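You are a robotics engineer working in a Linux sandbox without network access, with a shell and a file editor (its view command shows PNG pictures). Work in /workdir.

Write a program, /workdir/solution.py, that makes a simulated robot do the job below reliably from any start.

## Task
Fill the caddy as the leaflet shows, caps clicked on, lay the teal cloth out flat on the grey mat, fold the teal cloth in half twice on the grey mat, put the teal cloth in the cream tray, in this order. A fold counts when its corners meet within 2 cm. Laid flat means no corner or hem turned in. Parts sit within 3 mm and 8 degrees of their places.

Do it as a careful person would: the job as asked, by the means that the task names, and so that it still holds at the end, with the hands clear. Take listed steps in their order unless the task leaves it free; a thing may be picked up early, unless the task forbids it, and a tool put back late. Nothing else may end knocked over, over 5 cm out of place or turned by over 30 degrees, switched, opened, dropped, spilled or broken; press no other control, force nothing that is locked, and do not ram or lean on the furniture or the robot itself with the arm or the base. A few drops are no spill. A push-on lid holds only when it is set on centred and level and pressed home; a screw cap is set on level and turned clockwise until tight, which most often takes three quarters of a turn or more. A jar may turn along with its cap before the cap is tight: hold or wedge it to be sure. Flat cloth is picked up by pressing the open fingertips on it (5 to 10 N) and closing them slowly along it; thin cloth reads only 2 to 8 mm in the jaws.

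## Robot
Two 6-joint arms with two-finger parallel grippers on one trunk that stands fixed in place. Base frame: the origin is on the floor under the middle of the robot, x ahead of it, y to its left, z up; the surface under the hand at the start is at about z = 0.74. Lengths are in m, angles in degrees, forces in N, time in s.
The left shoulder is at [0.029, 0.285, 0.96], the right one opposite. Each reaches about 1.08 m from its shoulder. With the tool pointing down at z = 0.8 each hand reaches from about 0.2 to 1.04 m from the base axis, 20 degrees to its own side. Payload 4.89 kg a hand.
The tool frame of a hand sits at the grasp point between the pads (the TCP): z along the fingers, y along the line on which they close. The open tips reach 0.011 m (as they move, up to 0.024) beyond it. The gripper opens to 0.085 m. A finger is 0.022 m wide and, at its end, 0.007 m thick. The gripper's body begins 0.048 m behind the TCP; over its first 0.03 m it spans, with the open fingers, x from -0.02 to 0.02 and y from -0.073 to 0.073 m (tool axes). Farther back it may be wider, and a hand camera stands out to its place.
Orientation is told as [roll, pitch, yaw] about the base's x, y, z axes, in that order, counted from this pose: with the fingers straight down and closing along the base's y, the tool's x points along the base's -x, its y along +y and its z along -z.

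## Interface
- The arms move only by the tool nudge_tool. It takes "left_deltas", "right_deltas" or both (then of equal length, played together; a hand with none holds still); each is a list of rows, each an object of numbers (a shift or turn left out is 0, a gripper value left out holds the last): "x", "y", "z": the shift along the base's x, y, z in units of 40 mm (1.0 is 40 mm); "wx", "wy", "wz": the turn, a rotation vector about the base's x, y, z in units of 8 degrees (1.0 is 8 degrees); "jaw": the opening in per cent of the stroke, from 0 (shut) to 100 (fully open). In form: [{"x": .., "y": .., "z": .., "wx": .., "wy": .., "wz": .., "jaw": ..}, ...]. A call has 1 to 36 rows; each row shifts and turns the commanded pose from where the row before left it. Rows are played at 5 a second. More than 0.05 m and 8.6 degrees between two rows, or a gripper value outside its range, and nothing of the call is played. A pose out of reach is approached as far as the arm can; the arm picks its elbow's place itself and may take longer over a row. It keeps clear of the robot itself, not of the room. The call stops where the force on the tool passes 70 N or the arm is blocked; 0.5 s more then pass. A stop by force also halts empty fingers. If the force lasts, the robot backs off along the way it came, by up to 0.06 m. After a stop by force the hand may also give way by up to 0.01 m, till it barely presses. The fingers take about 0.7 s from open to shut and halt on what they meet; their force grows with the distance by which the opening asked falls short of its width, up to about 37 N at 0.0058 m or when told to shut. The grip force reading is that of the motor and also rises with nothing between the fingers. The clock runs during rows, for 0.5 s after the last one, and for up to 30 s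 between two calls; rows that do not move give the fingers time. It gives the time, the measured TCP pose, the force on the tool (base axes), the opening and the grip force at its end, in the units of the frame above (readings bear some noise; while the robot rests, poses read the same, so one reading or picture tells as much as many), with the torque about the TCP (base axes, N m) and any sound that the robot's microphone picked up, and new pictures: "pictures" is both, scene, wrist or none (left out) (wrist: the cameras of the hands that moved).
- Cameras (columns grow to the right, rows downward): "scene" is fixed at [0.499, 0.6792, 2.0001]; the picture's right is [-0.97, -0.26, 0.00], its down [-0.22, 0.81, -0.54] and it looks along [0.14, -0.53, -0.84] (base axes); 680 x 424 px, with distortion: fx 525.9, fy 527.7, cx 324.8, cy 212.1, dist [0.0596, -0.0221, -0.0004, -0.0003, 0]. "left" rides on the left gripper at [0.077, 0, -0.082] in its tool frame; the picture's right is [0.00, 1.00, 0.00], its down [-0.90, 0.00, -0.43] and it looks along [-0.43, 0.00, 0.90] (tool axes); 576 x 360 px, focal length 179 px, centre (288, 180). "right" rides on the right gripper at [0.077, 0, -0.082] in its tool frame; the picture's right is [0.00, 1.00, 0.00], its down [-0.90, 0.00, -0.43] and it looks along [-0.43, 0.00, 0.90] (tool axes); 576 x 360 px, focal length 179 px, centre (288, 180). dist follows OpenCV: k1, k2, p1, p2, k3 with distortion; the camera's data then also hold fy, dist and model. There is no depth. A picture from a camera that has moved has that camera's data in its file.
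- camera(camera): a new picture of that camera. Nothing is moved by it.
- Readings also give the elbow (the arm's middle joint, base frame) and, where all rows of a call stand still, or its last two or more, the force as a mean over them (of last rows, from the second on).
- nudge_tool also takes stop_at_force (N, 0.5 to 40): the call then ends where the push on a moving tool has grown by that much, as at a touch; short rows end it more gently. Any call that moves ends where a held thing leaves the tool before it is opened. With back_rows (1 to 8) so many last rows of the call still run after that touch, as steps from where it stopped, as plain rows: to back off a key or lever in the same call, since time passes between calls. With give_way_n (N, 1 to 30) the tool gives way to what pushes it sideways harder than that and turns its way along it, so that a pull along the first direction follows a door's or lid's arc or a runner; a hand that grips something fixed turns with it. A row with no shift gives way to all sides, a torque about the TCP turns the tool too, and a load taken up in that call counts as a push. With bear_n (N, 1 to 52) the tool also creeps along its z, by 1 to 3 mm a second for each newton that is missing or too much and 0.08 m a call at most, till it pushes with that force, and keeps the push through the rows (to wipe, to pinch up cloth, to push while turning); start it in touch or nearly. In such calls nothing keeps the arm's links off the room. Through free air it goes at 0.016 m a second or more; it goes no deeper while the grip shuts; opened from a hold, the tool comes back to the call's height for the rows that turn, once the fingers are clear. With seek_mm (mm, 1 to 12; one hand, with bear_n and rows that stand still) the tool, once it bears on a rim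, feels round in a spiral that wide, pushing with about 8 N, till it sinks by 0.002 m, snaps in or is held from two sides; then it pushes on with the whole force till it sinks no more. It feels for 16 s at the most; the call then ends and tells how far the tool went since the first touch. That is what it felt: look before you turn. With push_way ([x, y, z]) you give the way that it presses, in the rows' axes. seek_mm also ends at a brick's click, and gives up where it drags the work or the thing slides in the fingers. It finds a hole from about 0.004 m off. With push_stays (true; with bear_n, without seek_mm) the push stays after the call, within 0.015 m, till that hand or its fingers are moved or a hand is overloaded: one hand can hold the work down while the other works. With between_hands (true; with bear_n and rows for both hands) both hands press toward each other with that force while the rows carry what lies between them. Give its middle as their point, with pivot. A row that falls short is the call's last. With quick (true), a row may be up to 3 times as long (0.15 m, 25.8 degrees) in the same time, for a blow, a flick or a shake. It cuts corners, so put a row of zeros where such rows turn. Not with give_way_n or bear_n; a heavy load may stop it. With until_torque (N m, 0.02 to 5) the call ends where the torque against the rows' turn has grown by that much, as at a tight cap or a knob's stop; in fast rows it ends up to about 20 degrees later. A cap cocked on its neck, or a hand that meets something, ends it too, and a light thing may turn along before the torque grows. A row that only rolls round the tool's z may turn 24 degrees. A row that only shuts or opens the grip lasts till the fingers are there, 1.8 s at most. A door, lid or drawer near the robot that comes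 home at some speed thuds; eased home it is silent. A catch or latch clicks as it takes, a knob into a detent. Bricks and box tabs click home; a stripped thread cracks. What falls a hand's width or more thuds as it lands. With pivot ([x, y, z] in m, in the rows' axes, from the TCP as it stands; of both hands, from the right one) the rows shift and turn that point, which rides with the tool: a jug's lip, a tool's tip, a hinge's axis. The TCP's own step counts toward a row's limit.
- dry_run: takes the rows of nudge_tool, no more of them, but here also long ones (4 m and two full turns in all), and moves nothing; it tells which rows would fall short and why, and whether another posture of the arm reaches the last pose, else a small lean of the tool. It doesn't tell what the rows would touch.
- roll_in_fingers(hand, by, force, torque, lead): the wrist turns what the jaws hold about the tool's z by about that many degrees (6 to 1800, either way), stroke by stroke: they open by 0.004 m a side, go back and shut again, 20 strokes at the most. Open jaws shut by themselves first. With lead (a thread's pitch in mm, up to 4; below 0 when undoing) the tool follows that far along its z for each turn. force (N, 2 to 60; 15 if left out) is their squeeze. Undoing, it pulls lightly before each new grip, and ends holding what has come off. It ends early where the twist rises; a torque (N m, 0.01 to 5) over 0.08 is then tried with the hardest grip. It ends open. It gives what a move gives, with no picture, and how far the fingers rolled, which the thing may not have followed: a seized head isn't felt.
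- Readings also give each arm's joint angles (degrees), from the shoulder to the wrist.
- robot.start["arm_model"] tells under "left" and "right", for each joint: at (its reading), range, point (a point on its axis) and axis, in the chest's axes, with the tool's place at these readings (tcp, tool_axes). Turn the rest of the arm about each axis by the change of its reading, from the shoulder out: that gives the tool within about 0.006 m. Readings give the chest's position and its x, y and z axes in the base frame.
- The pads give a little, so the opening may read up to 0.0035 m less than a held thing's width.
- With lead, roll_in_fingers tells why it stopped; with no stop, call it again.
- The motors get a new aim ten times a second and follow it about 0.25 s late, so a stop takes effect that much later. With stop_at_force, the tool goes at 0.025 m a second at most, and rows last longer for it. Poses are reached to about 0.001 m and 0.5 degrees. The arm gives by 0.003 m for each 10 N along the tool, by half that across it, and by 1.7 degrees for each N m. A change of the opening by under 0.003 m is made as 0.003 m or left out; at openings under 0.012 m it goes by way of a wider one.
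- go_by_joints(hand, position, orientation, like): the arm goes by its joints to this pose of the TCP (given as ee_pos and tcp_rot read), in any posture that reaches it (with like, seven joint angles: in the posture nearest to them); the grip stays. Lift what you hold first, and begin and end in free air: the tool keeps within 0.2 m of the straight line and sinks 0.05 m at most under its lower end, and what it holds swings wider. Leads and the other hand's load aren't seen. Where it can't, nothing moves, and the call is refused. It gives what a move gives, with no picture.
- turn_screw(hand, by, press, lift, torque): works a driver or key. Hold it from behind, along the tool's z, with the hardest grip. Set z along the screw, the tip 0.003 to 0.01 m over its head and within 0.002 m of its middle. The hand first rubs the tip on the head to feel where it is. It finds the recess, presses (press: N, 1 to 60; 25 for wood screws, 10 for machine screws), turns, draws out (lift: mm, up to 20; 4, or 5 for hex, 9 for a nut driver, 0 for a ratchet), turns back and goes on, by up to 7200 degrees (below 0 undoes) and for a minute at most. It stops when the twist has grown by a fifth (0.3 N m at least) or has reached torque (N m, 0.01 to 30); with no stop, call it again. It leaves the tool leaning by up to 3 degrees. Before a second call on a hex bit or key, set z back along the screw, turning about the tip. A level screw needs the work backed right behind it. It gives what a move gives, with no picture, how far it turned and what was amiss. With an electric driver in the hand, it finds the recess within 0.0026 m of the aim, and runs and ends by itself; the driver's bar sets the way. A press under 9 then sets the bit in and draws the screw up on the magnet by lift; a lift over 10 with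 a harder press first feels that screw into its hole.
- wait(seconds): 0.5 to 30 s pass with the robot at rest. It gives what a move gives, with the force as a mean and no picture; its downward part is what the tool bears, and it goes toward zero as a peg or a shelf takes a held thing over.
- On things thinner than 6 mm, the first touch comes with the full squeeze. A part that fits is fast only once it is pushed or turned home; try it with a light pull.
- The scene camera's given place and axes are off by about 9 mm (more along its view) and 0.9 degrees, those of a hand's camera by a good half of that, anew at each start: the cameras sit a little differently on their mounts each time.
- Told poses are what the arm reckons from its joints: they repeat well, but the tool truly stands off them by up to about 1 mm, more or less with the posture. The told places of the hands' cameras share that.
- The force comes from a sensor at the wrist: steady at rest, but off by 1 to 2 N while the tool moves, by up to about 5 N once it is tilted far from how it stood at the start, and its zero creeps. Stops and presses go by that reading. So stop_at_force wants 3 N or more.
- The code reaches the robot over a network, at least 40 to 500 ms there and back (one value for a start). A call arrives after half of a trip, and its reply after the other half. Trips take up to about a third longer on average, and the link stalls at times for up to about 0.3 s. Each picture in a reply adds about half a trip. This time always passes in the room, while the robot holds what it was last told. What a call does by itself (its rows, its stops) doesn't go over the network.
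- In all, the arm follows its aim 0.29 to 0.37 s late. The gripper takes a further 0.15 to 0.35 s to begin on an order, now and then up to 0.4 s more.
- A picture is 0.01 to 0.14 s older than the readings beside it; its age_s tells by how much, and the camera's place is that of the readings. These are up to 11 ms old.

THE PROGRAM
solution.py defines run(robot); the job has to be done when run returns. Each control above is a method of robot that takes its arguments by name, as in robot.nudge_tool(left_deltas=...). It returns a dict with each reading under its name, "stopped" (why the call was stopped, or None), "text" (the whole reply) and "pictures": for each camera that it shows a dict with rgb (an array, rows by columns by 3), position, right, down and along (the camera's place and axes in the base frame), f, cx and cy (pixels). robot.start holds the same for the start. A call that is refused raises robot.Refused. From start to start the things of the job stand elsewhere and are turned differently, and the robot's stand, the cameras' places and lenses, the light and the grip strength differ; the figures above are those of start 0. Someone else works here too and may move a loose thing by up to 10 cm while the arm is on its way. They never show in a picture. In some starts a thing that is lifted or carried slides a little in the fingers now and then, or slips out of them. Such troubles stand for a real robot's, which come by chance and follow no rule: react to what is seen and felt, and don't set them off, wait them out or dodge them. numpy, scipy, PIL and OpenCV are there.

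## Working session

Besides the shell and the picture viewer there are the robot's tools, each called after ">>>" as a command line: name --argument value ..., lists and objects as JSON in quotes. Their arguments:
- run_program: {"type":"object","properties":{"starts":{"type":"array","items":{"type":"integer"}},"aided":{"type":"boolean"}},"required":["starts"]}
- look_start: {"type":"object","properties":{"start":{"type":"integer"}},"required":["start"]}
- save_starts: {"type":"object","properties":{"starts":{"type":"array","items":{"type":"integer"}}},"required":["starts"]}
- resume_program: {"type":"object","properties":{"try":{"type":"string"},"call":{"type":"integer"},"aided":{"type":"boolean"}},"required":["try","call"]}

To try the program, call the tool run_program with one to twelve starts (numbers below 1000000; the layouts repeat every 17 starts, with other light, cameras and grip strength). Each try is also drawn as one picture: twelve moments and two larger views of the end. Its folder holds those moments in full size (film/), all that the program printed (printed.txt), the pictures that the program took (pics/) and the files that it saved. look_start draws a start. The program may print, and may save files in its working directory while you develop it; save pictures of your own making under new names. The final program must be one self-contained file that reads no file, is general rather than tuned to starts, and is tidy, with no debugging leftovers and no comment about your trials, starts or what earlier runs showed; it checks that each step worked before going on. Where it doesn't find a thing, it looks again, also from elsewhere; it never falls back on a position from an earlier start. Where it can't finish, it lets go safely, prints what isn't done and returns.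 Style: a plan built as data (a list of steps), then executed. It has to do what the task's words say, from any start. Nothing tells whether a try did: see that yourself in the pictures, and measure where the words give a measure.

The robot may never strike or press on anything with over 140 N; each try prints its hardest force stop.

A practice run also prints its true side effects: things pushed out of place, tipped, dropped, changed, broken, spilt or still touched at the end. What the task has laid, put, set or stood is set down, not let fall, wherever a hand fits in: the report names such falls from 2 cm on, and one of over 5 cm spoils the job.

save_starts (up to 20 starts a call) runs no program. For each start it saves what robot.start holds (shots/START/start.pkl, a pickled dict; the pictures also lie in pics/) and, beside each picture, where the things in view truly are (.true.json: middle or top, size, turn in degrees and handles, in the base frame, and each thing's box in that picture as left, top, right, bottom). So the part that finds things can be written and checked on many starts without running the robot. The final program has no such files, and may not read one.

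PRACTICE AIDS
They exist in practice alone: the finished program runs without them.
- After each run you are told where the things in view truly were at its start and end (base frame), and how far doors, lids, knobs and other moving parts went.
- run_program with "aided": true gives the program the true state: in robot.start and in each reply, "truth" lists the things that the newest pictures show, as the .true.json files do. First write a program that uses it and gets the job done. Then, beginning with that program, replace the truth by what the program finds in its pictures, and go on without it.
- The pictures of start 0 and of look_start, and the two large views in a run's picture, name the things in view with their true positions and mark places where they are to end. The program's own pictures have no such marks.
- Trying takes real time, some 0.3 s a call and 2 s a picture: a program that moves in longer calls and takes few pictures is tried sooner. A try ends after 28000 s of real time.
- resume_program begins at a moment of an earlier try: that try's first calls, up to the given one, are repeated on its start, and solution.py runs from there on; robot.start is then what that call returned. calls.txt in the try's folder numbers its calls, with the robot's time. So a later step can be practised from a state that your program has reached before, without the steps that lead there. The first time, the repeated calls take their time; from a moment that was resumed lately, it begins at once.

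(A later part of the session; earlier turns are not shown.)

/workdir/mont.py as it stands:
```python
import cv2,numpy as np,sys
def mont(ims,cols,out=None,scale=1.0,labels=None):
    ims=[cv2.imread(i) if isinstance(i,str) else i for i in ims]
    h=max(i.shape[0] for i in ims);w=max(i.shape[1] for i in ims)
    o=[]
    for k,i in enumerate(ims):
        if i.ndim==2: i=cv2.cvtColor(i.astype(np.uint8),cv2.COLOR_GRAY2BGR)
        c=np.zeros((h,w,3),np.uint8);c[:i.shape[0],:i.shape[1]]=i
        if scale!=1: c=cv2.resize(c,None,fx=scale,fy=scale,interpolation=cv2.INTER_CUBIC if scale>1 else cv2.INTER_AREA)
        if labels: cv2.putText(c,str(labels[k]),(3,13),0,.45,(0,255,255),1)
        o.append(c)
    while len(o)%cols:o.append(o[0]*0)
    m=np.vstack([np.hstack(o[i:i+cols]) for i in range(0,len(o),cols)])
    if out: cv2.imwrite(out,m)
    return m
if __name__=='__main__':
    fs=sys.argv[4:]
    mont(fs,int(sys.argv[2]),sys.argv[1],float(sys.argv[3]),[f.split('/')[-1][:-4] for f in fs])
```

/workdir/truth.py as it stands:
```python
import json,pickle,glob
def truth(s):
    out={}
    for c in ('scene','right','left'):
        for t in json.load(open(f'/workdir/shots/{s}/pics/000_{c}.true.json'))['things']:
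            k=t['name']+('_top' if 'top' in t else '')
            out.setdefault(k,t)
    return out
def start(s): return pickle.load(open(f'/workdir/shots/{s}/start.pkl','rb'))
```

View /workdir/v/a.png

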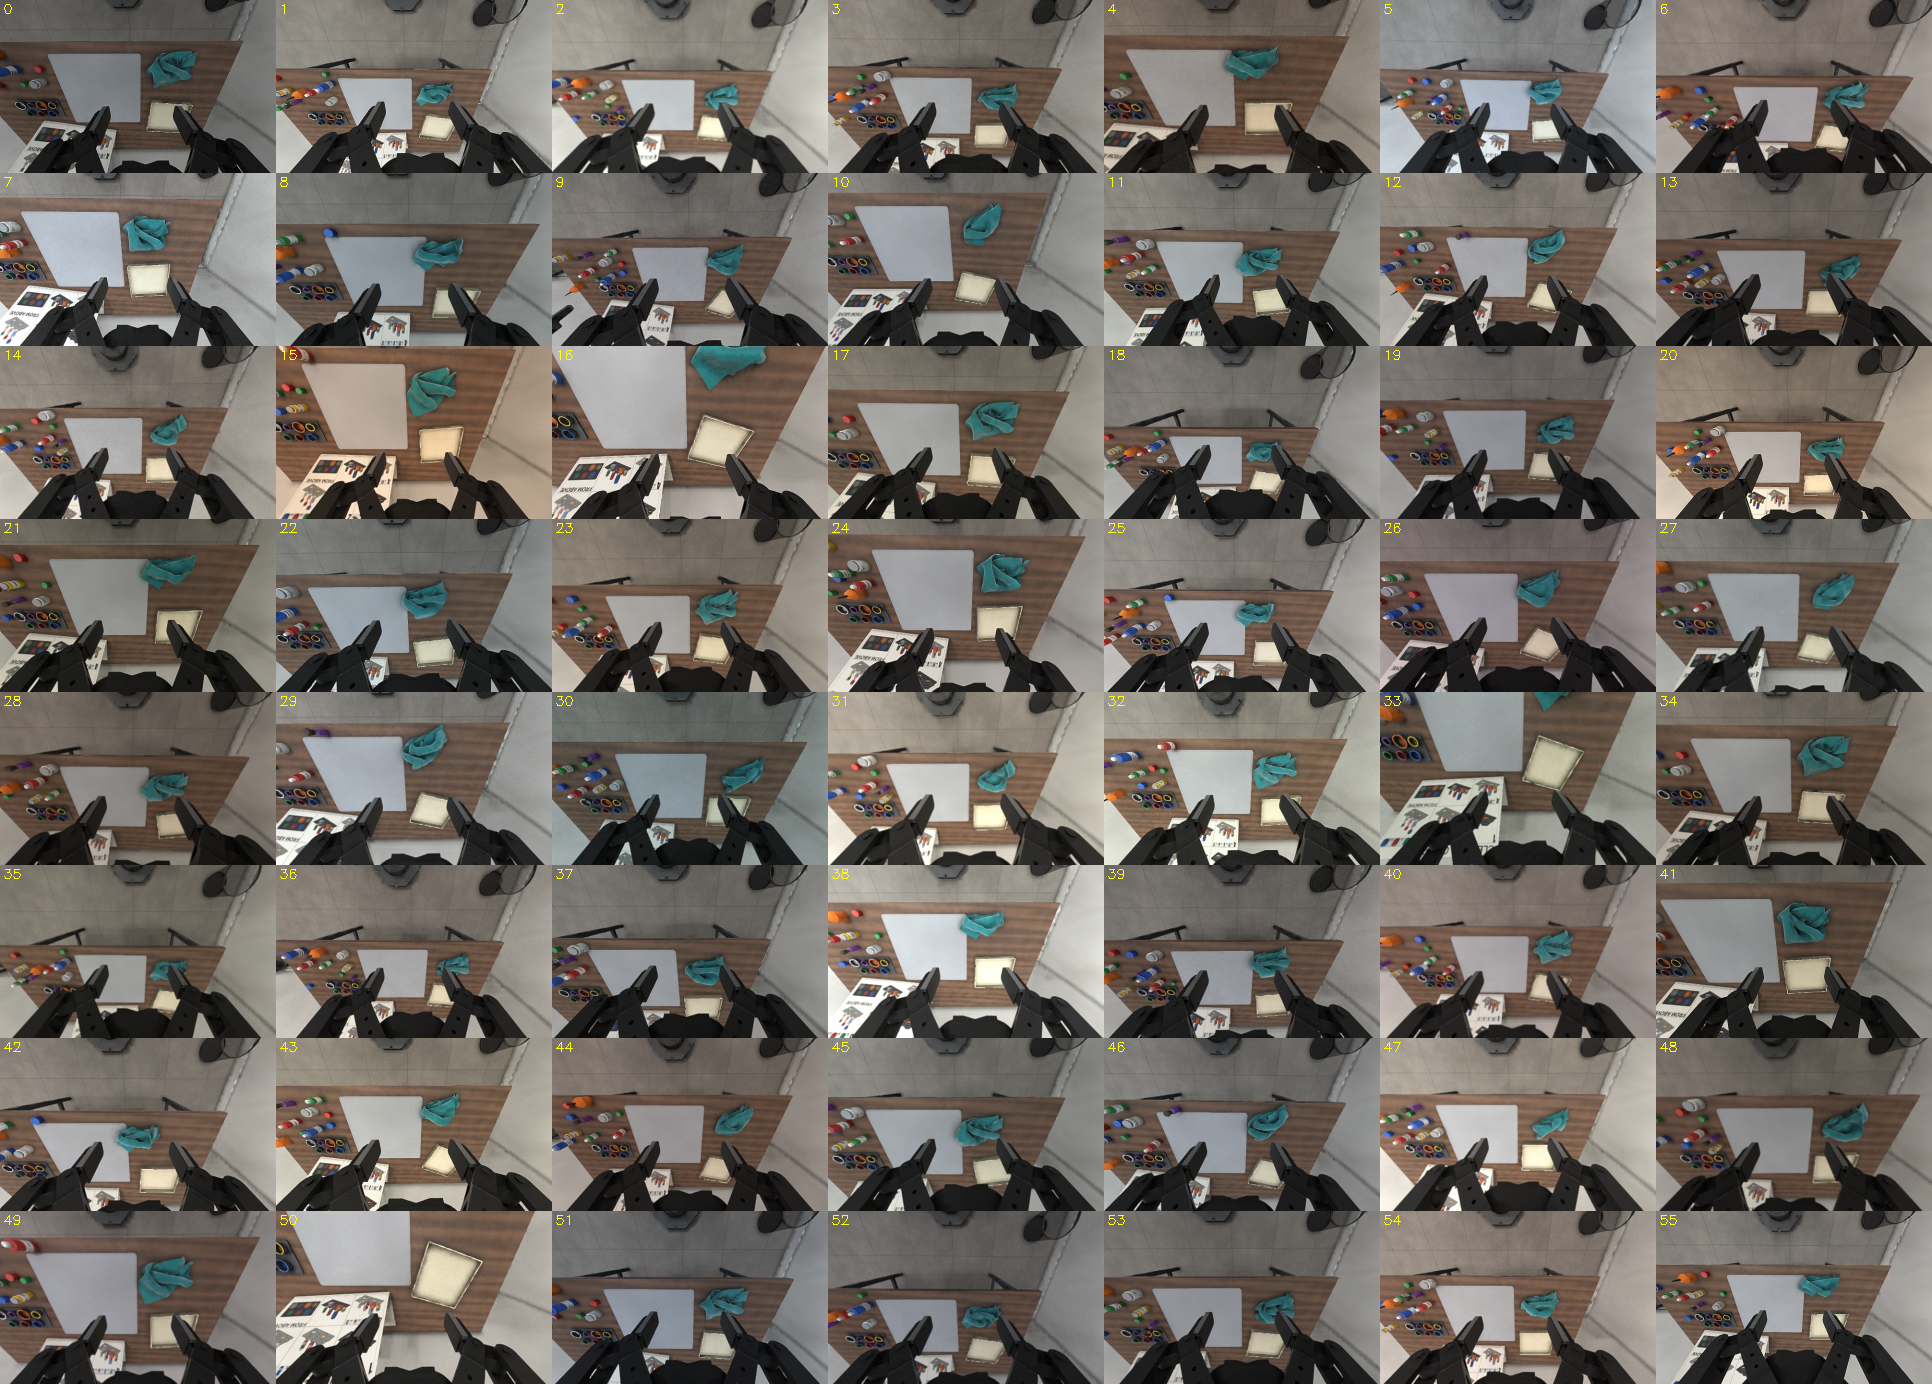

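```bash
cd /workdir; cat > dev/a_geom.py <<'E'
"""Fills the cleaning caddy, then spreads the teal cloth, folds it twice and puts it in the tray."""
from collections import namedtuple

import cv2
import numpy as np
from scipy import ndimage
from scipy.optimize import least_squares
from scipy.spatial.transform import Rotation

HANDS = ("left", "right")
OTHER = {"left": "right", "right": "left"}
SIDE = {"left": 1.0, "right": -1.0}
UP = np.array([0.0, 0.0, 1.0])
FINGERS_DOWN = np.diag([-1.0, 1.0, -1.0])
STROKE = 0.085

TABLE_Z = 0.74
MAT_SIDE, MAT_Z = 0.38, TABLE_Z + 0.002


class Failed(Exception):
    """A step can't be finished."""


# ---------------------------------------------------------------- geometry

def unit(v):
    return np.asarray(v, float) / max(np.linalg.norm(v), 1e-12)


def dist(a, b):
    return float(np.linalg.norm(np.subtract(a, b)))


def at(xy, z):
    return np.array([xy[0], xy[1], z], float)


def heading(degrees):
    return np.array([np.cos(np.radians(degrees)), np.sin(np.radians(degrees))])


def bearing(v):
    return float(np.degrees(np.arctan2(v[1], v[0])))


def wrap(degrees, period=360.0):
    return (degrees + period / 2) % period - period / 2


def across(v):
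    return np.array([-v[1], v[0]])


def turn(rotvec_degrees):
    return Rotation.from_rotvec(rotvec_degrees, degrees=True).as_matrix()


def rotvec(matrix):
    return Rotation.from_matrix(matrix).as_rotvec(degrees=True)


def down(yaw=0.0, lean=(0.0, 0.0)):
    """Tool axes with the fingers down; lean is the way they point off plumb, its length in degrees."""
    return turn([lean[1], -lean[0], 0.0]) @ turn(yaw * UP) @ FINGERS_DOWN


def tip_reach(gap):
    """How far the finger tips stand beyond the TCP at this opening."""
    link = 0.0572
    return 0.024 - link + np.sqrt(link ** 2 - (gap / 2 - 0.005) ** 2)


class ArmModel:
    """Kinematics of one arm, to tell beforehand which poses it reaches."""

    def __init__(self, model, chest_position, chest_axes):
        chest = np.array(chest_axes, float).T
        self.used = [i for i, axis in enumerate(model["axis"]) if np.any(axis)]
        self.zero = np.array(model["at"])[self.used]
        self.range = np.array(model["range"])[self.used]
        self.points = np.array(model["point"])[self.used] @ chest.T + chest_position
        self.axes = np.array(model["axis"])[self.used] @ chest.T
        self.tcp = chest @ model["tcp"] + chest_position
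        self.tool = chest @ np.array(model["tool_axes"]).T

    def forward(self, joints):
        rotation, shift, axes, points = np.eye(3), np.zeros(3), [], []
        for step, axis, point in zip(turn(self.axes * (joints - self.zero)[:, None]), self.axes, self.points):
            axes.append(rotation @ axis)
            points.append(rotation @ point + shift)
            shift = shift + rotation @ (point - step @ point)
            rotation = rotation @ step
        return rotation @ self.tcp + shift, rotation @ self.tool, np.array(axes), np.array(points)

    def solve(self, position, axes, joints):
        """Joint angles for the pose, near the given ones; None if it is out of easy reach."""
        for _ in range(40):
            tcp, tool, joint_axes, points = self.forward(joints)
            error = np.r_[position - tcp, 0.3 * np.radians(rotvec(axes @ tool.T))]
            if np.linalg.norm(error) < 3e-4:
                within = np.all((joints > self.range[:, 0] + 3) & (joints < self.range[:, 1] - 3))
                return joints if within and joints[2] > 16 and 20 < joints[4] < 160 else None
            jacobian = np.vstack([np.cross(joint_axes, tcp - points).T, 0.3 * joint_axes.T])
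            step = np.degrees(np.linalg.solve(jacobian.T @ jacobian + 1e-4 * np.eye(6), jacobian.T @ error))
            joints = joints + step * min(1.0, 20 / np.abs(step).max())
        return None


E
cat > dev/b_view.py <<'E'
# ---------------------------------------------------------------- pictures

MAT_GREY = np.array([160.0, 162.0, 166.0])


class Camera:
    """What has been learnt of a camera: how it really sits on its mount, and its colour cast."""

    def __init__(self):
        self.mount = np.zeros(6)
        self.gain = np.ones(3)


class View:
    """One picture, with the means to go between its pixels and the base frame."""

    def __init__(self, picture, camera, gap=None):
        self.raw = np.asarray(picture["rgb"], np.float32)
        self.camera = camera
        self.told_axes = Rotation.from_matrix(
            np.column_stack([picture["right"], picture["down"], picture["along"]])).as_matrix()
        self.told_origin = np.array(picture["position"], float)
        self.focal = np.array([picture["f"], picture.get("fy", picture["f"])])
        self.centre = np.array([picture["cx"], picture["cy"]]) - 0.5
        self.radial = np.asarray(picture.get("dist", np.zeros(5)))[:2]
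        self.clear = np.ones(self.raw.shape[:2], np.float32)
        if gap is not None:
            self.hide_gripper(gap)
        self.refresh()

    def refresh(self):
        self.axes, self.origin = self.pose(self.camera.mount)
        self.rgb = self.raw * self.camera.gain.astype(np.float32)

    def pose(self, mount):
        return self.told_axes @ turn(mount[3:]), self.told_origin + self.told_axes @ mount[:3]

    def hide_gripper(self, gap):
        """Marks the pixels that a hand's own gripper may cover."""
        to_camera = np.array([[0.0, 1.0, 0.0], [-0.903, 0.0, -0.43], [-0.43, 0.0, 0.903]])
        half, tip = gap / 2, tip_reach(gap)
        boxes = [((-0.02, 0.02), (-0.05, 0.05), (-0.075, -0.046))]
        for s in (-1, 1):
            boxes.append(((-0.012, 0.012), (s * half, s * (half + 0.014)), (tip - 0.04, tip)))
            boxes.append(((-0.018, 0.018), (s * 0.5 * half, s * (half + 0.031)), (-0.06, tip - 0.042)))
        near = np.zeros(self.clear.shape, np.uint8)
        for box in boxes:
            corners = np.array(np.meshgrid(*box)).reshape(3, -1).T
            q = (corners - [0.077, 0.0, -0.082]) @ to_camera.T
            pixels = q[:, :2] / q[:, 2:] * self.focal + self.centre
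            cv2.fillConvexPoly(near, cv2.convexHull(pixels.astype(np.int32)), 1)
        near = cv2.dilate(near, cv2.getStructuringElement(cv2.MORPH_ELLIPSE, (51, 51)))
        smooth = cv2.blur(self.raw, (3, 3))
        dull = (smooth.max(2) < 125) & (np.ptp(smooth, axis=2) < 8 + 0.14 * smooth.max(2))
        fingers = cv2.morphologyEx((dull & (near > 0)).astype(np.uint8), cv2.MORPH_OPEN, np.ones((3, 3)))
        labels, _ = ndimage.label(cv2.morphologyEx(fingers, cv2.MORPH_CLOSE, np.ones((7, 7))))
        fingers = np.isin(labels, labels[-1][labels[-1] > 0])
        self.clear = 1 - cv2.dilate(fingers.astype(np.float32), np.ones((7, 7)))

    def project(self, points, mount=None):
        axes, origin = (self.axes, self.origin) if mount is None else self.pose(mount)
        q = (np.asarray(points) - origin) @ axes
        flat = q[..., :2] / np.maximum(q[..., 2:], 1e-4)
        r2 = np.minimum((flat ** 2).sum(-1, keepdims=True), 1.5)
        return flat * (1 + self.radial[0] * r2 + self.radial[1] * r2 ** 2) * self.focal + self.centre

    def rays(self, pixels, mount=None):
        axes = self.axes if mount is None else self.pose(mount)[0]
        flat = (np.asarray(pixels, float) - self.centre) / self.focal
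        r2 = (flat ** 2).sum(-1, keepdims=True)
        flat = flat / (1 + self.radial[0] * r2 + self.radial[1] * r2 ** 2)
        return np.concatenate([flat, np.ones_like(r2)], -1) @ axes.T

    def on_plane(self, pixels, z, mount=None):
        origin = self.origin if mount is None else self.pose(mount)[1]
        rays = self.rays(pixels, mount)
        return (origin + rays * (z - origin[2]) / np.minimum(rays[..., 2:], -1e-6))[..., :2]

    def sample(self, pixels, image=None):
        """The image (the colours, if none is given) at these pixels; zero outside the picture."""
        image = self.rgb if image is None else image
        flat = np.clip(pixels, -9, 9999).reshape(-1, 2).astype(np.float32)
        padded = np.pad(flat, ((0, -len(flat) % 1024), (0, 0))).reshape(-1, 1024, 2)
        values = cv2.remap(image, padded, None, cv2.INTER_LINEAR)
        return values.reshape(-1, *image.shape[2:])[:len(flat)].reshape(pixels.shape[:-1] + image.shape[2:])

    def sees(self, pixels):
        return self.sample(pixels, self.clear) > 0.99


class Grid:
    """A rectangle of the table as a raster: rows run along x, columns along y."""

    def __init__(self, low, high, cell):
        self.low, self.cell = np.array(low, float), cell
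        self.xy = np.stack(np.meshgrid(np.arange(low[0], high[0], cell), np.arange(low[1], high[1], cell),
                                       indexing="ij"), -1)

    def pixels(self, view, z):
        return view.project(lifted(self.xy, z))

    def best(self, score):
        return self.xy[np.unravel_index(np.argmax(score), score.shape)].copy()

    def index(self, xy):
        return (np.asarray(xy) - self.low) / self.cell

    def read(self, image, xy):
        return ndimage.map_coordinates(np.asarray(image, np.float32), np.moveaxis(self.index(xy), -1, 0), order=1)


def lifted(xy, z):
    return np.concatenate([xy, np.broadcast_to(z, xy.shape[:-1])[..., None]], -1)


def square_outline(centre, yaw, side, count, margin):
    """Points along the four sides of a square, and the outward direction at each."""
    normals = np.repeat([heading(yaw + 90 * k) for k in range(4)], count, 0)
    along = np.tile(np.linspace(-1, 1, count) * (side / 2 - margin), 4)[:, None]
    return centre + normals * side / 2 + along * normals[:, ::-1] * [-1, 1], normals


def square_search(grid, image, side, band):
    """Centre, yaw and contrast of the square that is highest in the image just inside its edge, against outside."""
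    reach = int(0.75 * side / grid.cell) + int(band / grid.cell) + 1
    offsets = np.stack(np.mgrid[-reach:reach + 1, -reach:reach + 1], -1) * grid.cell
    found = []
    for yaw in np.arange(-45, 45, 3.0):
        edge = np.maximum(np.abs(offsets @ heading(yaw)), np.abs(offsets @ heading(yaw + 90))) - side / 2
        inside, outside = (edge < 0) & (edge > -band), (edge > 0) & (edge < band)
        kernel = (inside / inside.sum() - outside / outside.sum()).astype(np.float32)
        score = cv2.filter2D(image.astype(np.float32), -1, kernel, borderType=cv2.BORDER_CONSTANT)
        found.append((score.max(), yaw, grid.best(score)))
    contrast, yaw, centre = max(found, key=lambda f: f[0])
    return centre, yaw, contrast


def edge_pixels(view, image, points, normals, reach):
    """Where the image falls most steeply on the way outward through each point: pixels, and by how much it falls."""
    start = view.project(points)
    way = view.project(points + normals * 1e-3) - start
    span = np.clip(np.linalg.norm(way, axis=-1, keepdims=True) * reach / 1e-3, 2.0, 25.0)
    way = way / np.maximum(np.linalg.norm(way, axis=-1, keepdims=True), 1e-9)
    pixels = start[:, None] + (np.linspace(-1, 1, 41) * span)[..., None] * way[:, None]
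    fall = view.sample(pixels - 0.8 * way[:, None], image) - view.sample(pixels + 0.8 * way[:, None], image)
    top = fall.max(1, keepdims=True)
    peak = np.argmax(fall, 1)
    close = np.abs(np.arange(41) - peak[:, None]) * span / 20 < 1.8
    weight = np.clip(fall - 0.6 * top, 0, None) * close + 1e-9
    found = (pixels * weight[..., None]).sum(1) / weight.sum(1, keepdims=True)
    seen = view.sees(found - 3 * way) & view.sees(found + 3 * way) & (peak > 0) & (peak < 40)
    return found, np.where(seen, top[:, 0], 0.0), way


def warmth(rgb):
    return (rgb[..., 0] - rgb[..., 2]) / (rgb[..., 0] + rgb[..., 2] + 10)


Square = namedtuple("Square", "centre yaw")


def find_mat(views):
    """The grey mat, roughly: a square of its size that is paler and cooler than the wood around it."""
    grid = Grid((0.1, -0.9), (1.4, 0.9), 0.005)
    total, count = 0.0, 0.0
    for view in views:
        pixels = grid.pixels(view, MAT_Z)
        rgb, seen = view.sample(pixels), view.sees(pixels)
        wood = np.clip((warmth(rgb) - 0.08) / 0.08, 0, 1)
        pale = np.clip((rgb.min(-1) - 90) / 30, 0, 1) * (1 - wood)
        total, count = total + (pale - wood) * seen, count + seen
    centre, yaw, contrast = square_search(grid, total / np.maximum(count, 1), MAT_SIDE, 0.025)
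    return Square(centre, yaw) if contrast > 0.7 else None


def calibrate(camera, views, mat):
    """Fits the camera's mount and the mat's place to the mat's edges in several views; None if they don't agree."""
    values = np.r_[camera.mount, mat.centre, mat.yaw, MAT_SIDE]
    spread = np.r_[[0.006] * 3, [0.8] * 3]
    for reach, tolerance in ((0.03, 3.0), (0.012, 0.7), (0.004, 0.3), (0.003, 0.2)):
        points, normals = square_outline(values[6:8], values[8], values[9], 60, 0.025)
        sides, edges = np.repeat(np.arange(4), 60), []
        for view in views:
            found, fall, way = edge_pixels(view, view.rgb[..., 2].copy(), lifted(points, MAT_Z), lifted(normals, 0), reach)
            inner, outer = view.sample(found - 3 * way), view.sample(found + 3 * way)
            good = (fall > 20) & (warmth(outer) - warmth(inner) > 0.1) & (inner.min(1) > 90)
            size = np.linalg.norm(view.on_plane(found + way, MAT_Z) - view.on_plane(found, MAT_Z), axis=1)
            edges.append((view, found[good], sides[good], size[good]))

        def misfit(v):
            outward = np.array([heading(v[8] + 90 * k) for k in range(4)])
            off = [(((view.on_plane(found, MAT_Z, v[:6]) - v[6:8]) * outward[side]).sum(1) - v[9] / 2) / size
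                   for view, found, side, size in edges]
            return np.concatenate(off + [0.2 * v[:6] / spread, [0.2 * (v[9] - MAT_SIDE) / 0.001]])

        fit = least_squares(misfit, values, loss="cauchy", f_scale=tolerance, x_scale=np.r_[spread, 0.01, 0.01, 1, 0.01])
        values = fit.x
        camera.mount = values[:6]
        for view in views:
            view.refresh()
    if np.sum(np.abs(fit.fun) < 0.4) < 80 * len(views):
        camera.mount = np.zeros(6)
        return None
    inside = lifted(square_outline(values[6:8], values[8], 0.6 * MAT_SIDE, 30, 0)[0], MAT_Z)
    greys = np.vstack([v.sample(v.project(inside), v.raw)[v.sees(v.project(inside))] for v in views])
    camera.gain = MAT_GREY / np.median(greys, 0)
    for view in views:
        view.refresh()
    calibrate.fit = fit  #DEV
    return Square(values[6:8], values[8])


E
cat > dev/c_rig.py <<'E'
# ---------------------------------------------------------------- moving the arms

Pose = namedtuple("Pose", "position axes gap", defaults=(None, None))
ROW_SHIFT, ROW_TURN, MOST_ROWS = 0.04, 8.0, 36


class Rig:
    """The robot, driven by absolute poses."""

    def __init__(self, robot):
        self.robot = robot
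        self.reply = robot.start
        self.cameras = {name: Camera() for name in HANDS + ("scene",)}
        self.models = {hand: ArmModel(robot.start["arm_model"][hand], robot.start["chest position"],
                                      robot.start["chest axes"]) for hand in HANDS}

    def position(self, hand):
        return np.array(self.reply[hand + "_ee_pos"], float)

    def axes(self, hand):
        return Rotation.from_euler("xyz", self.reply[hand + "_tcp_rot"], degrees=True).as_matrix() @ FINGERS_DOWN

    def gap(self, hand):
        return self.reply[hand + "_finger_gap"]

    def force(self, hand):
        return np.array(self.reply.get(hand + "_mean force", self.reply[hand + "_contact_force"]), float)

    def reaches(self, hand, position, axes):
        model = self.models[hand]
        return model.solve(np.asarray(position), axes, model.zero) is not None

    def leaning(self, hand, positions, yaw=0.0, lean=(0.0, 0.0)):
        """Fingers-down axes, leant away from the shoulder no more than it takes to reach all the positions."""
        positions = np.atleast_2d(positions)
        outward = unit(positions.mean(0)[:2] - self.models[hand].points[0, :2])
        for degrees in range(0, 56, 5):
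            axes = down(yaw, np.add(lean, outward * degrees))
            if all(self.reaches(hand, p, axes) for p in positions):
                return axes
        return axes

    def rows(self, paths, step, still):
        """Rows that take each hand through its poses; the hands pass their n-th poses together."""
        now = {hand: Pose(self.position(hand), self.axes(hand), self.gap(hand)) for hand in paths}
        rows = {hand: [] for hand in paths}
        for k in range(max(map(len, paths.values()))):
            legs = {}
            for hand, path in paths.items():
                goal, here = path[min(k, len(path) - 1)], now[hand]
                now[hand] = Pose(*(old if new is None else new for old, new in zip(here, goal)))
                legs[hand] = (now[hand].position - here.position, self.twist(here.axes, now[hand].axes), goal.gap)
            count = max(1, *(int(np.ceil(max(np.linalg.norm(shift) / step, np.linalg.norm(twist) / ROW_TURN) - 1e-6))
                             for shift, twist, _ in legs.values()))
            for hand, (shift, twist, gap) in legs.items():
                row = dict(zip(("x", "y", "z", "wx", "wy", "wz"),
                               (np.r_[shift / ROW_SHIFT, twist / ROW_TURN] / count).tolist()))
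                if gap is not None:
                    row["jaw"] = float(np.clip(100 * gap / STROKE, 0, 100))
                rows[hand] += [dict(row) for _ in range(count)]
        return {hand: rows[hand] + [{} for _ in range(still)] for hand in paths}

    @staticmethod
    def twist(start, goal):
        """The turn between two tool attitudes that doesn't pass the end of the wrist's range."""
        vector = rotvec(goal @ start.T)
        change = bearing(-goal[:, 0]) - bearing(-start[:, 0])
        if abs(change) > 170 and change * vector[2] < 0 and np.linalg.norm(vector) > 90:
            return vector - 360 * unit(vector)
        return vector

    def play(self, rows, **options):
        count = len(next(iter(rows.values())))
        for first in range(0, count, MOST_ROWS):
            part = {hand + "_deltas": own[first:first + MOST_ROWS] for hand, own in rows.items()}
            self.reply = self.robot.nudge_tool(**part, **options)
            if self.reply["stopped"]:
                return False
        return True

    def move(self, step=ROW_SHIFT, still=0, options=None, **paths):
        """Moves hands through poses (one or a list each); False if the robot stopped on the way."""
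        paths = {hand: [path] if isinstance(path, Pose) else path for hand, path in paths.items()}
        return self.play(self.rows(paths, step, still), **(options or {}))

    def go(self, hand, *poses, step=ROW_SHIFT, still=0, **options):
        return self.move(step, still, options, **{hand: list(poses)})

    def view(self, name, picture):
        return View(picture, self.cameras[name], self.gap(name) if name in HANDS else None)

    def look(self, name):
        return self.view(name, self.robot.camera(camera=name)["pictures"][name])


E
cat > dev/devlog.py <<'E'

import pickle as _pickle, time as _time, traceback as _tb, builtins as _bi, sys as _sys
class _Spy:
    def __init__(s, robot):
        s._r=robot; s.start=robot.start; s.Refused=robot.Refused; s.n=0; s.f=open('log.pkl','wb'); s.t=open('log.txt','w'); s.truth={}
        s._put(('start',{},robot.start))
    def _put(s,e):
        name,k,r=e; r=dict(r)
        for t in r.get('truth',[]): s.truth[t['name']+('_top' if 'top' in t else '')]=t
        if r.get('pictures'):
            r['pictures']={c:{**{a:b for a,b in p.items() if a!='rgb'},'png':cv2.imencode('.png',np.asarray(p['rgb']))[1]} for c,p in r['pictures'].items()}
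        _pickle.dump((name,k,r),s.f); s.f.flush()
    def note(s,*a):
        with np.printoptions(precision=4,suppress=True): _bi.print('#',s.n,*a,file=s.t,flush=True)
    def __getattr__(s,name):
        fn=getattr(s._r,name)
        def call(**k):
            r=fn(**k); s.n+=1; s._put((name,k,r))
            who=_sys._getframe(1); names=[]
            while who and len(names)<7: names.append(who.f_code.co_name); who=who.f_back
            names=[n for n in names if n not in('play','move','go','look','run','_run','<module>','<listcomp>','<genexpr>')][:2]
            line=f"{s.n} {r.get('time','')} {name[:5]} {'<'.join(names)} {k.get('camera','')}"
            for h in('left','right'):
                if h+'_deltas' in k or (name=='wait'): line+=f" {h[0].upper()} {r[h+'_ee_pos']} {r[h+'_tcp_rot']} F{r.get(h+'_mean force',r[h+'_contact_force'])} g{r[h+'_finger_gap']} {r[h+'_grasp_force']}"
            known=('time','left_','right_','chest','left joints','right joints','taken')
            line+=' '+' | '.join(l[:150] for l in r['text'].split('\n') if not l.startswith(known))
            c=[t for t in r.get('truth',[]) if t['name']=='teal cloth']
            if c and CLOTHLOG: line+=f"\n      cloth {c[0]['own_corners']} {c[0]['lies_open']} {c[0]['top_z']}"
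            _bi.print(line,file=s.t,flush=True)
            return r
        return call
CLOTHLOG=True
SPY=None
def note(*a):
    if SPY: SPY.note(*a)
    else: _bi.print(*a)
def keep(name,img):
    if SPY: cv2.imwrite(f'{SPY.n:04d}_{name}.png',img)
_run=run
def run(robot):
    global SPY
    SPY=_Spy(robot); t=_time.time()
    try: _run(SPY)
    except Exception: note(_tb.format_exc()); _bi.print('CRASH',_tb.format_exc()[-400:])
    _bi.print('real',round(_time.time()-t))
E
cat > mk.sh <<'E'
#!/bin/bash
# usage: mk.sh main-file...   (development build with logging)
cd /workdir; cat dev/[a-h]_*.py > lib.py; cat lib.py "$@" dev/devlog.py > solution.py; python3 -m py_compile solution.py
printf 'def note(*a): print(*a)\ndef keep(n,i): cv2.imwrite("/workdir/v/k_"+n+".png",i)\n' >> lib.py
E
chmod +x mk.sh
cat > logs.py <<'E'
import pickle,cv2,glob,numpy as np
def load(d):
    out=[]
    with open(d+'/log.pkl','rb') as f:
        while True:
            try: e=pickle.load(f)
            except Exception: break
            for p in (e[2].get('pictures') or {}).values():
                if 'png' in p: p['rgb']=cv2.imdecode(p.pop('png'),1)
            out.append(e)
    return out
def T(r): return {t['name']+('_top' if 'top' in t else ''):t for t in r.get('truth',[])}
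def runs(n): return sorted(glob.glob(f'/workdir/runs/{n:03d}_*'),key=lambda d:int(d.split('start')[-1].split('_')[0]))
def bgr(v): return np.clip(v.rgb,0,255).astype(np.uint8)[:,:,::-1].copy()
E
cat > dev/x_cal.py <<'E'
def run(robot):
    rig=Rig(robot)
    mat=find_mat([rig.view(n,p) for n,p in robot.start['pictures'].items()])
    note(mat)
    views={h:[] for h in HANDS}
    for dx,dy,z,yaw,lean in ((-.04,.17,1.0,0,0),(-.04,.17,.94,75,0),(-.04,.17,.94,-75,0),(0,.17,.88,0,-20),(-.1,.3,.98,0,-10)):
        g={}
        for h in HANDS:
            p=at(mat.centre+[dx,SIDE[h]*dy],z); g[h]=Pose(p,rig.leaning(h,p,yaw*SIDE[h],(lean,0)),STROKE)
        rig.move(still=2,options={'pictures':'wrist'},**g)
        for h in HANDS: views[h].append(rig.view(h,rig.reply['pictures'][h]))
    for h in HANDS: note(h,calibrate(rig.cameras[h],views[h],mat),rig.cameras[h].mount)
    c=mat.centre+[.083,-.34]
    for dx,dy,z,yaw in ((-.2,-.1,.95,0),(0,0,.9,0),(.02,0,.845,0),(-.02,0,.86,70)):
        p=at(c+[dx,dy],z); rig.go('right',Pose(p,rig.leaning('right',p,yaw)),still=2,pictures='wrist')
    for k,t in list(SPY.truth.items()):
        if 'size' in t and 'centre' in t and t['size'][0]<.05:
            rig.go('right',Pose(at(t['centre'],.865),down()),still=2,pictures='wrist')
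E
./mk.sh dev/x_cal.py; python3 - <<'E'
from lib import *
from truth import *
import time
from mont import mont
ims=[]
for s in range(57):
    d=start(s);t=truth(s)
    vs=[View(p,Camera(),None if n=='scene' else .085) for n,p in d['pictures'].items()]
    t0=time.time();m=find_mat(vs)
    e=m.centre-t['grey mat_top']['top'][:2] if m else None
    if m is None or np.abs(e).max()>.012 or m.yaw: print(s,m,e,time.time()-t0)
    if s<12: ims.append((vs[1].raw*(.4+.6*vs[1].clear[...,None])+60*(1-vs[1].clear[...,None])*[1,0,0]).astype(np.uint8)[:,:,::-1])
mont(ims,4,'v/a.png',.7)
class R: start=start(0)
rig=Rig(R); t0=time.time()
print(rig.reaches('left',[.733,-.015,1.24],down()),rig.reaches('left',[.66,.1,1.2],down()),rotvec(rig.leaning('left',[.733,-.015,1.24])@FINGERS_DOWN.T),time.time()-t0)
print(rig.models['left'].solve(np.array([0.7106, 0.0416, 1.2]),down(),rig.models['left'].zero))
E
```

```text
0 Square(centre=array([ 0.77, -0.03]), yaw=np.float64(0.0)) [-0.013  0.005] 0.1651928424835205
1 Square(centre=array([ 0.86, -0.07]), yaw=np.float64(0.0)) [-0.023  0.015] 0.14860033988952637
12 Square(centre=array([0.77 , 0.065]), yaw=np.float64(0.0)) [-1.30000000e-02  8.32667268e-16] 0.1566760540008545
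19 Square(centre=array([0.815, 0.07 ]), yaw=np.float64(0.0)) [-0.018  0.005] 0.1426408290863037
26 Square(centre=array([0.795, 0.07 ]), yaw=np.float64(0.0)) [0.012 0.005] 0.1362614631652832
32 Square(centre=array([0.67, 0.06]), yaw=np.float64(0.0)) [-0.013 -0.005] 0.13874530792236328
33 Square(centre=array([4.80000000e-01, 7.77156117e-16]), yaw=np.float64(0.0)) [-0.003 -0.015] 0.14397907257080078
40 Square(centre=array([0.845, 0.01 ]), yaw=np.float64(0.0)) [ 0.012 -0.005] 0.1397233009338379
51 Square(centre=array([ 0.77, -0.03]), yaw=np.float64(0.0)) [-0.013  0.005] 0.13407349586486816
53 Square(centre=array([0.82, 0.07]), yaw=np.float64(0.0)) [-0.013  0.005] 0.1412653923034668
54 Square(centre=array([ 0.855, -0.04 ]), yaw=np.float64(0.0)) [ 0.022 -0.005] 0.14800047874450684
False True [ -8.14058943 -12.59884136   0.        ] 0.02699732780456543
[19.9462661  42.46407824 22.07697928 64.54656912 90.00311566 19.92188299]
```

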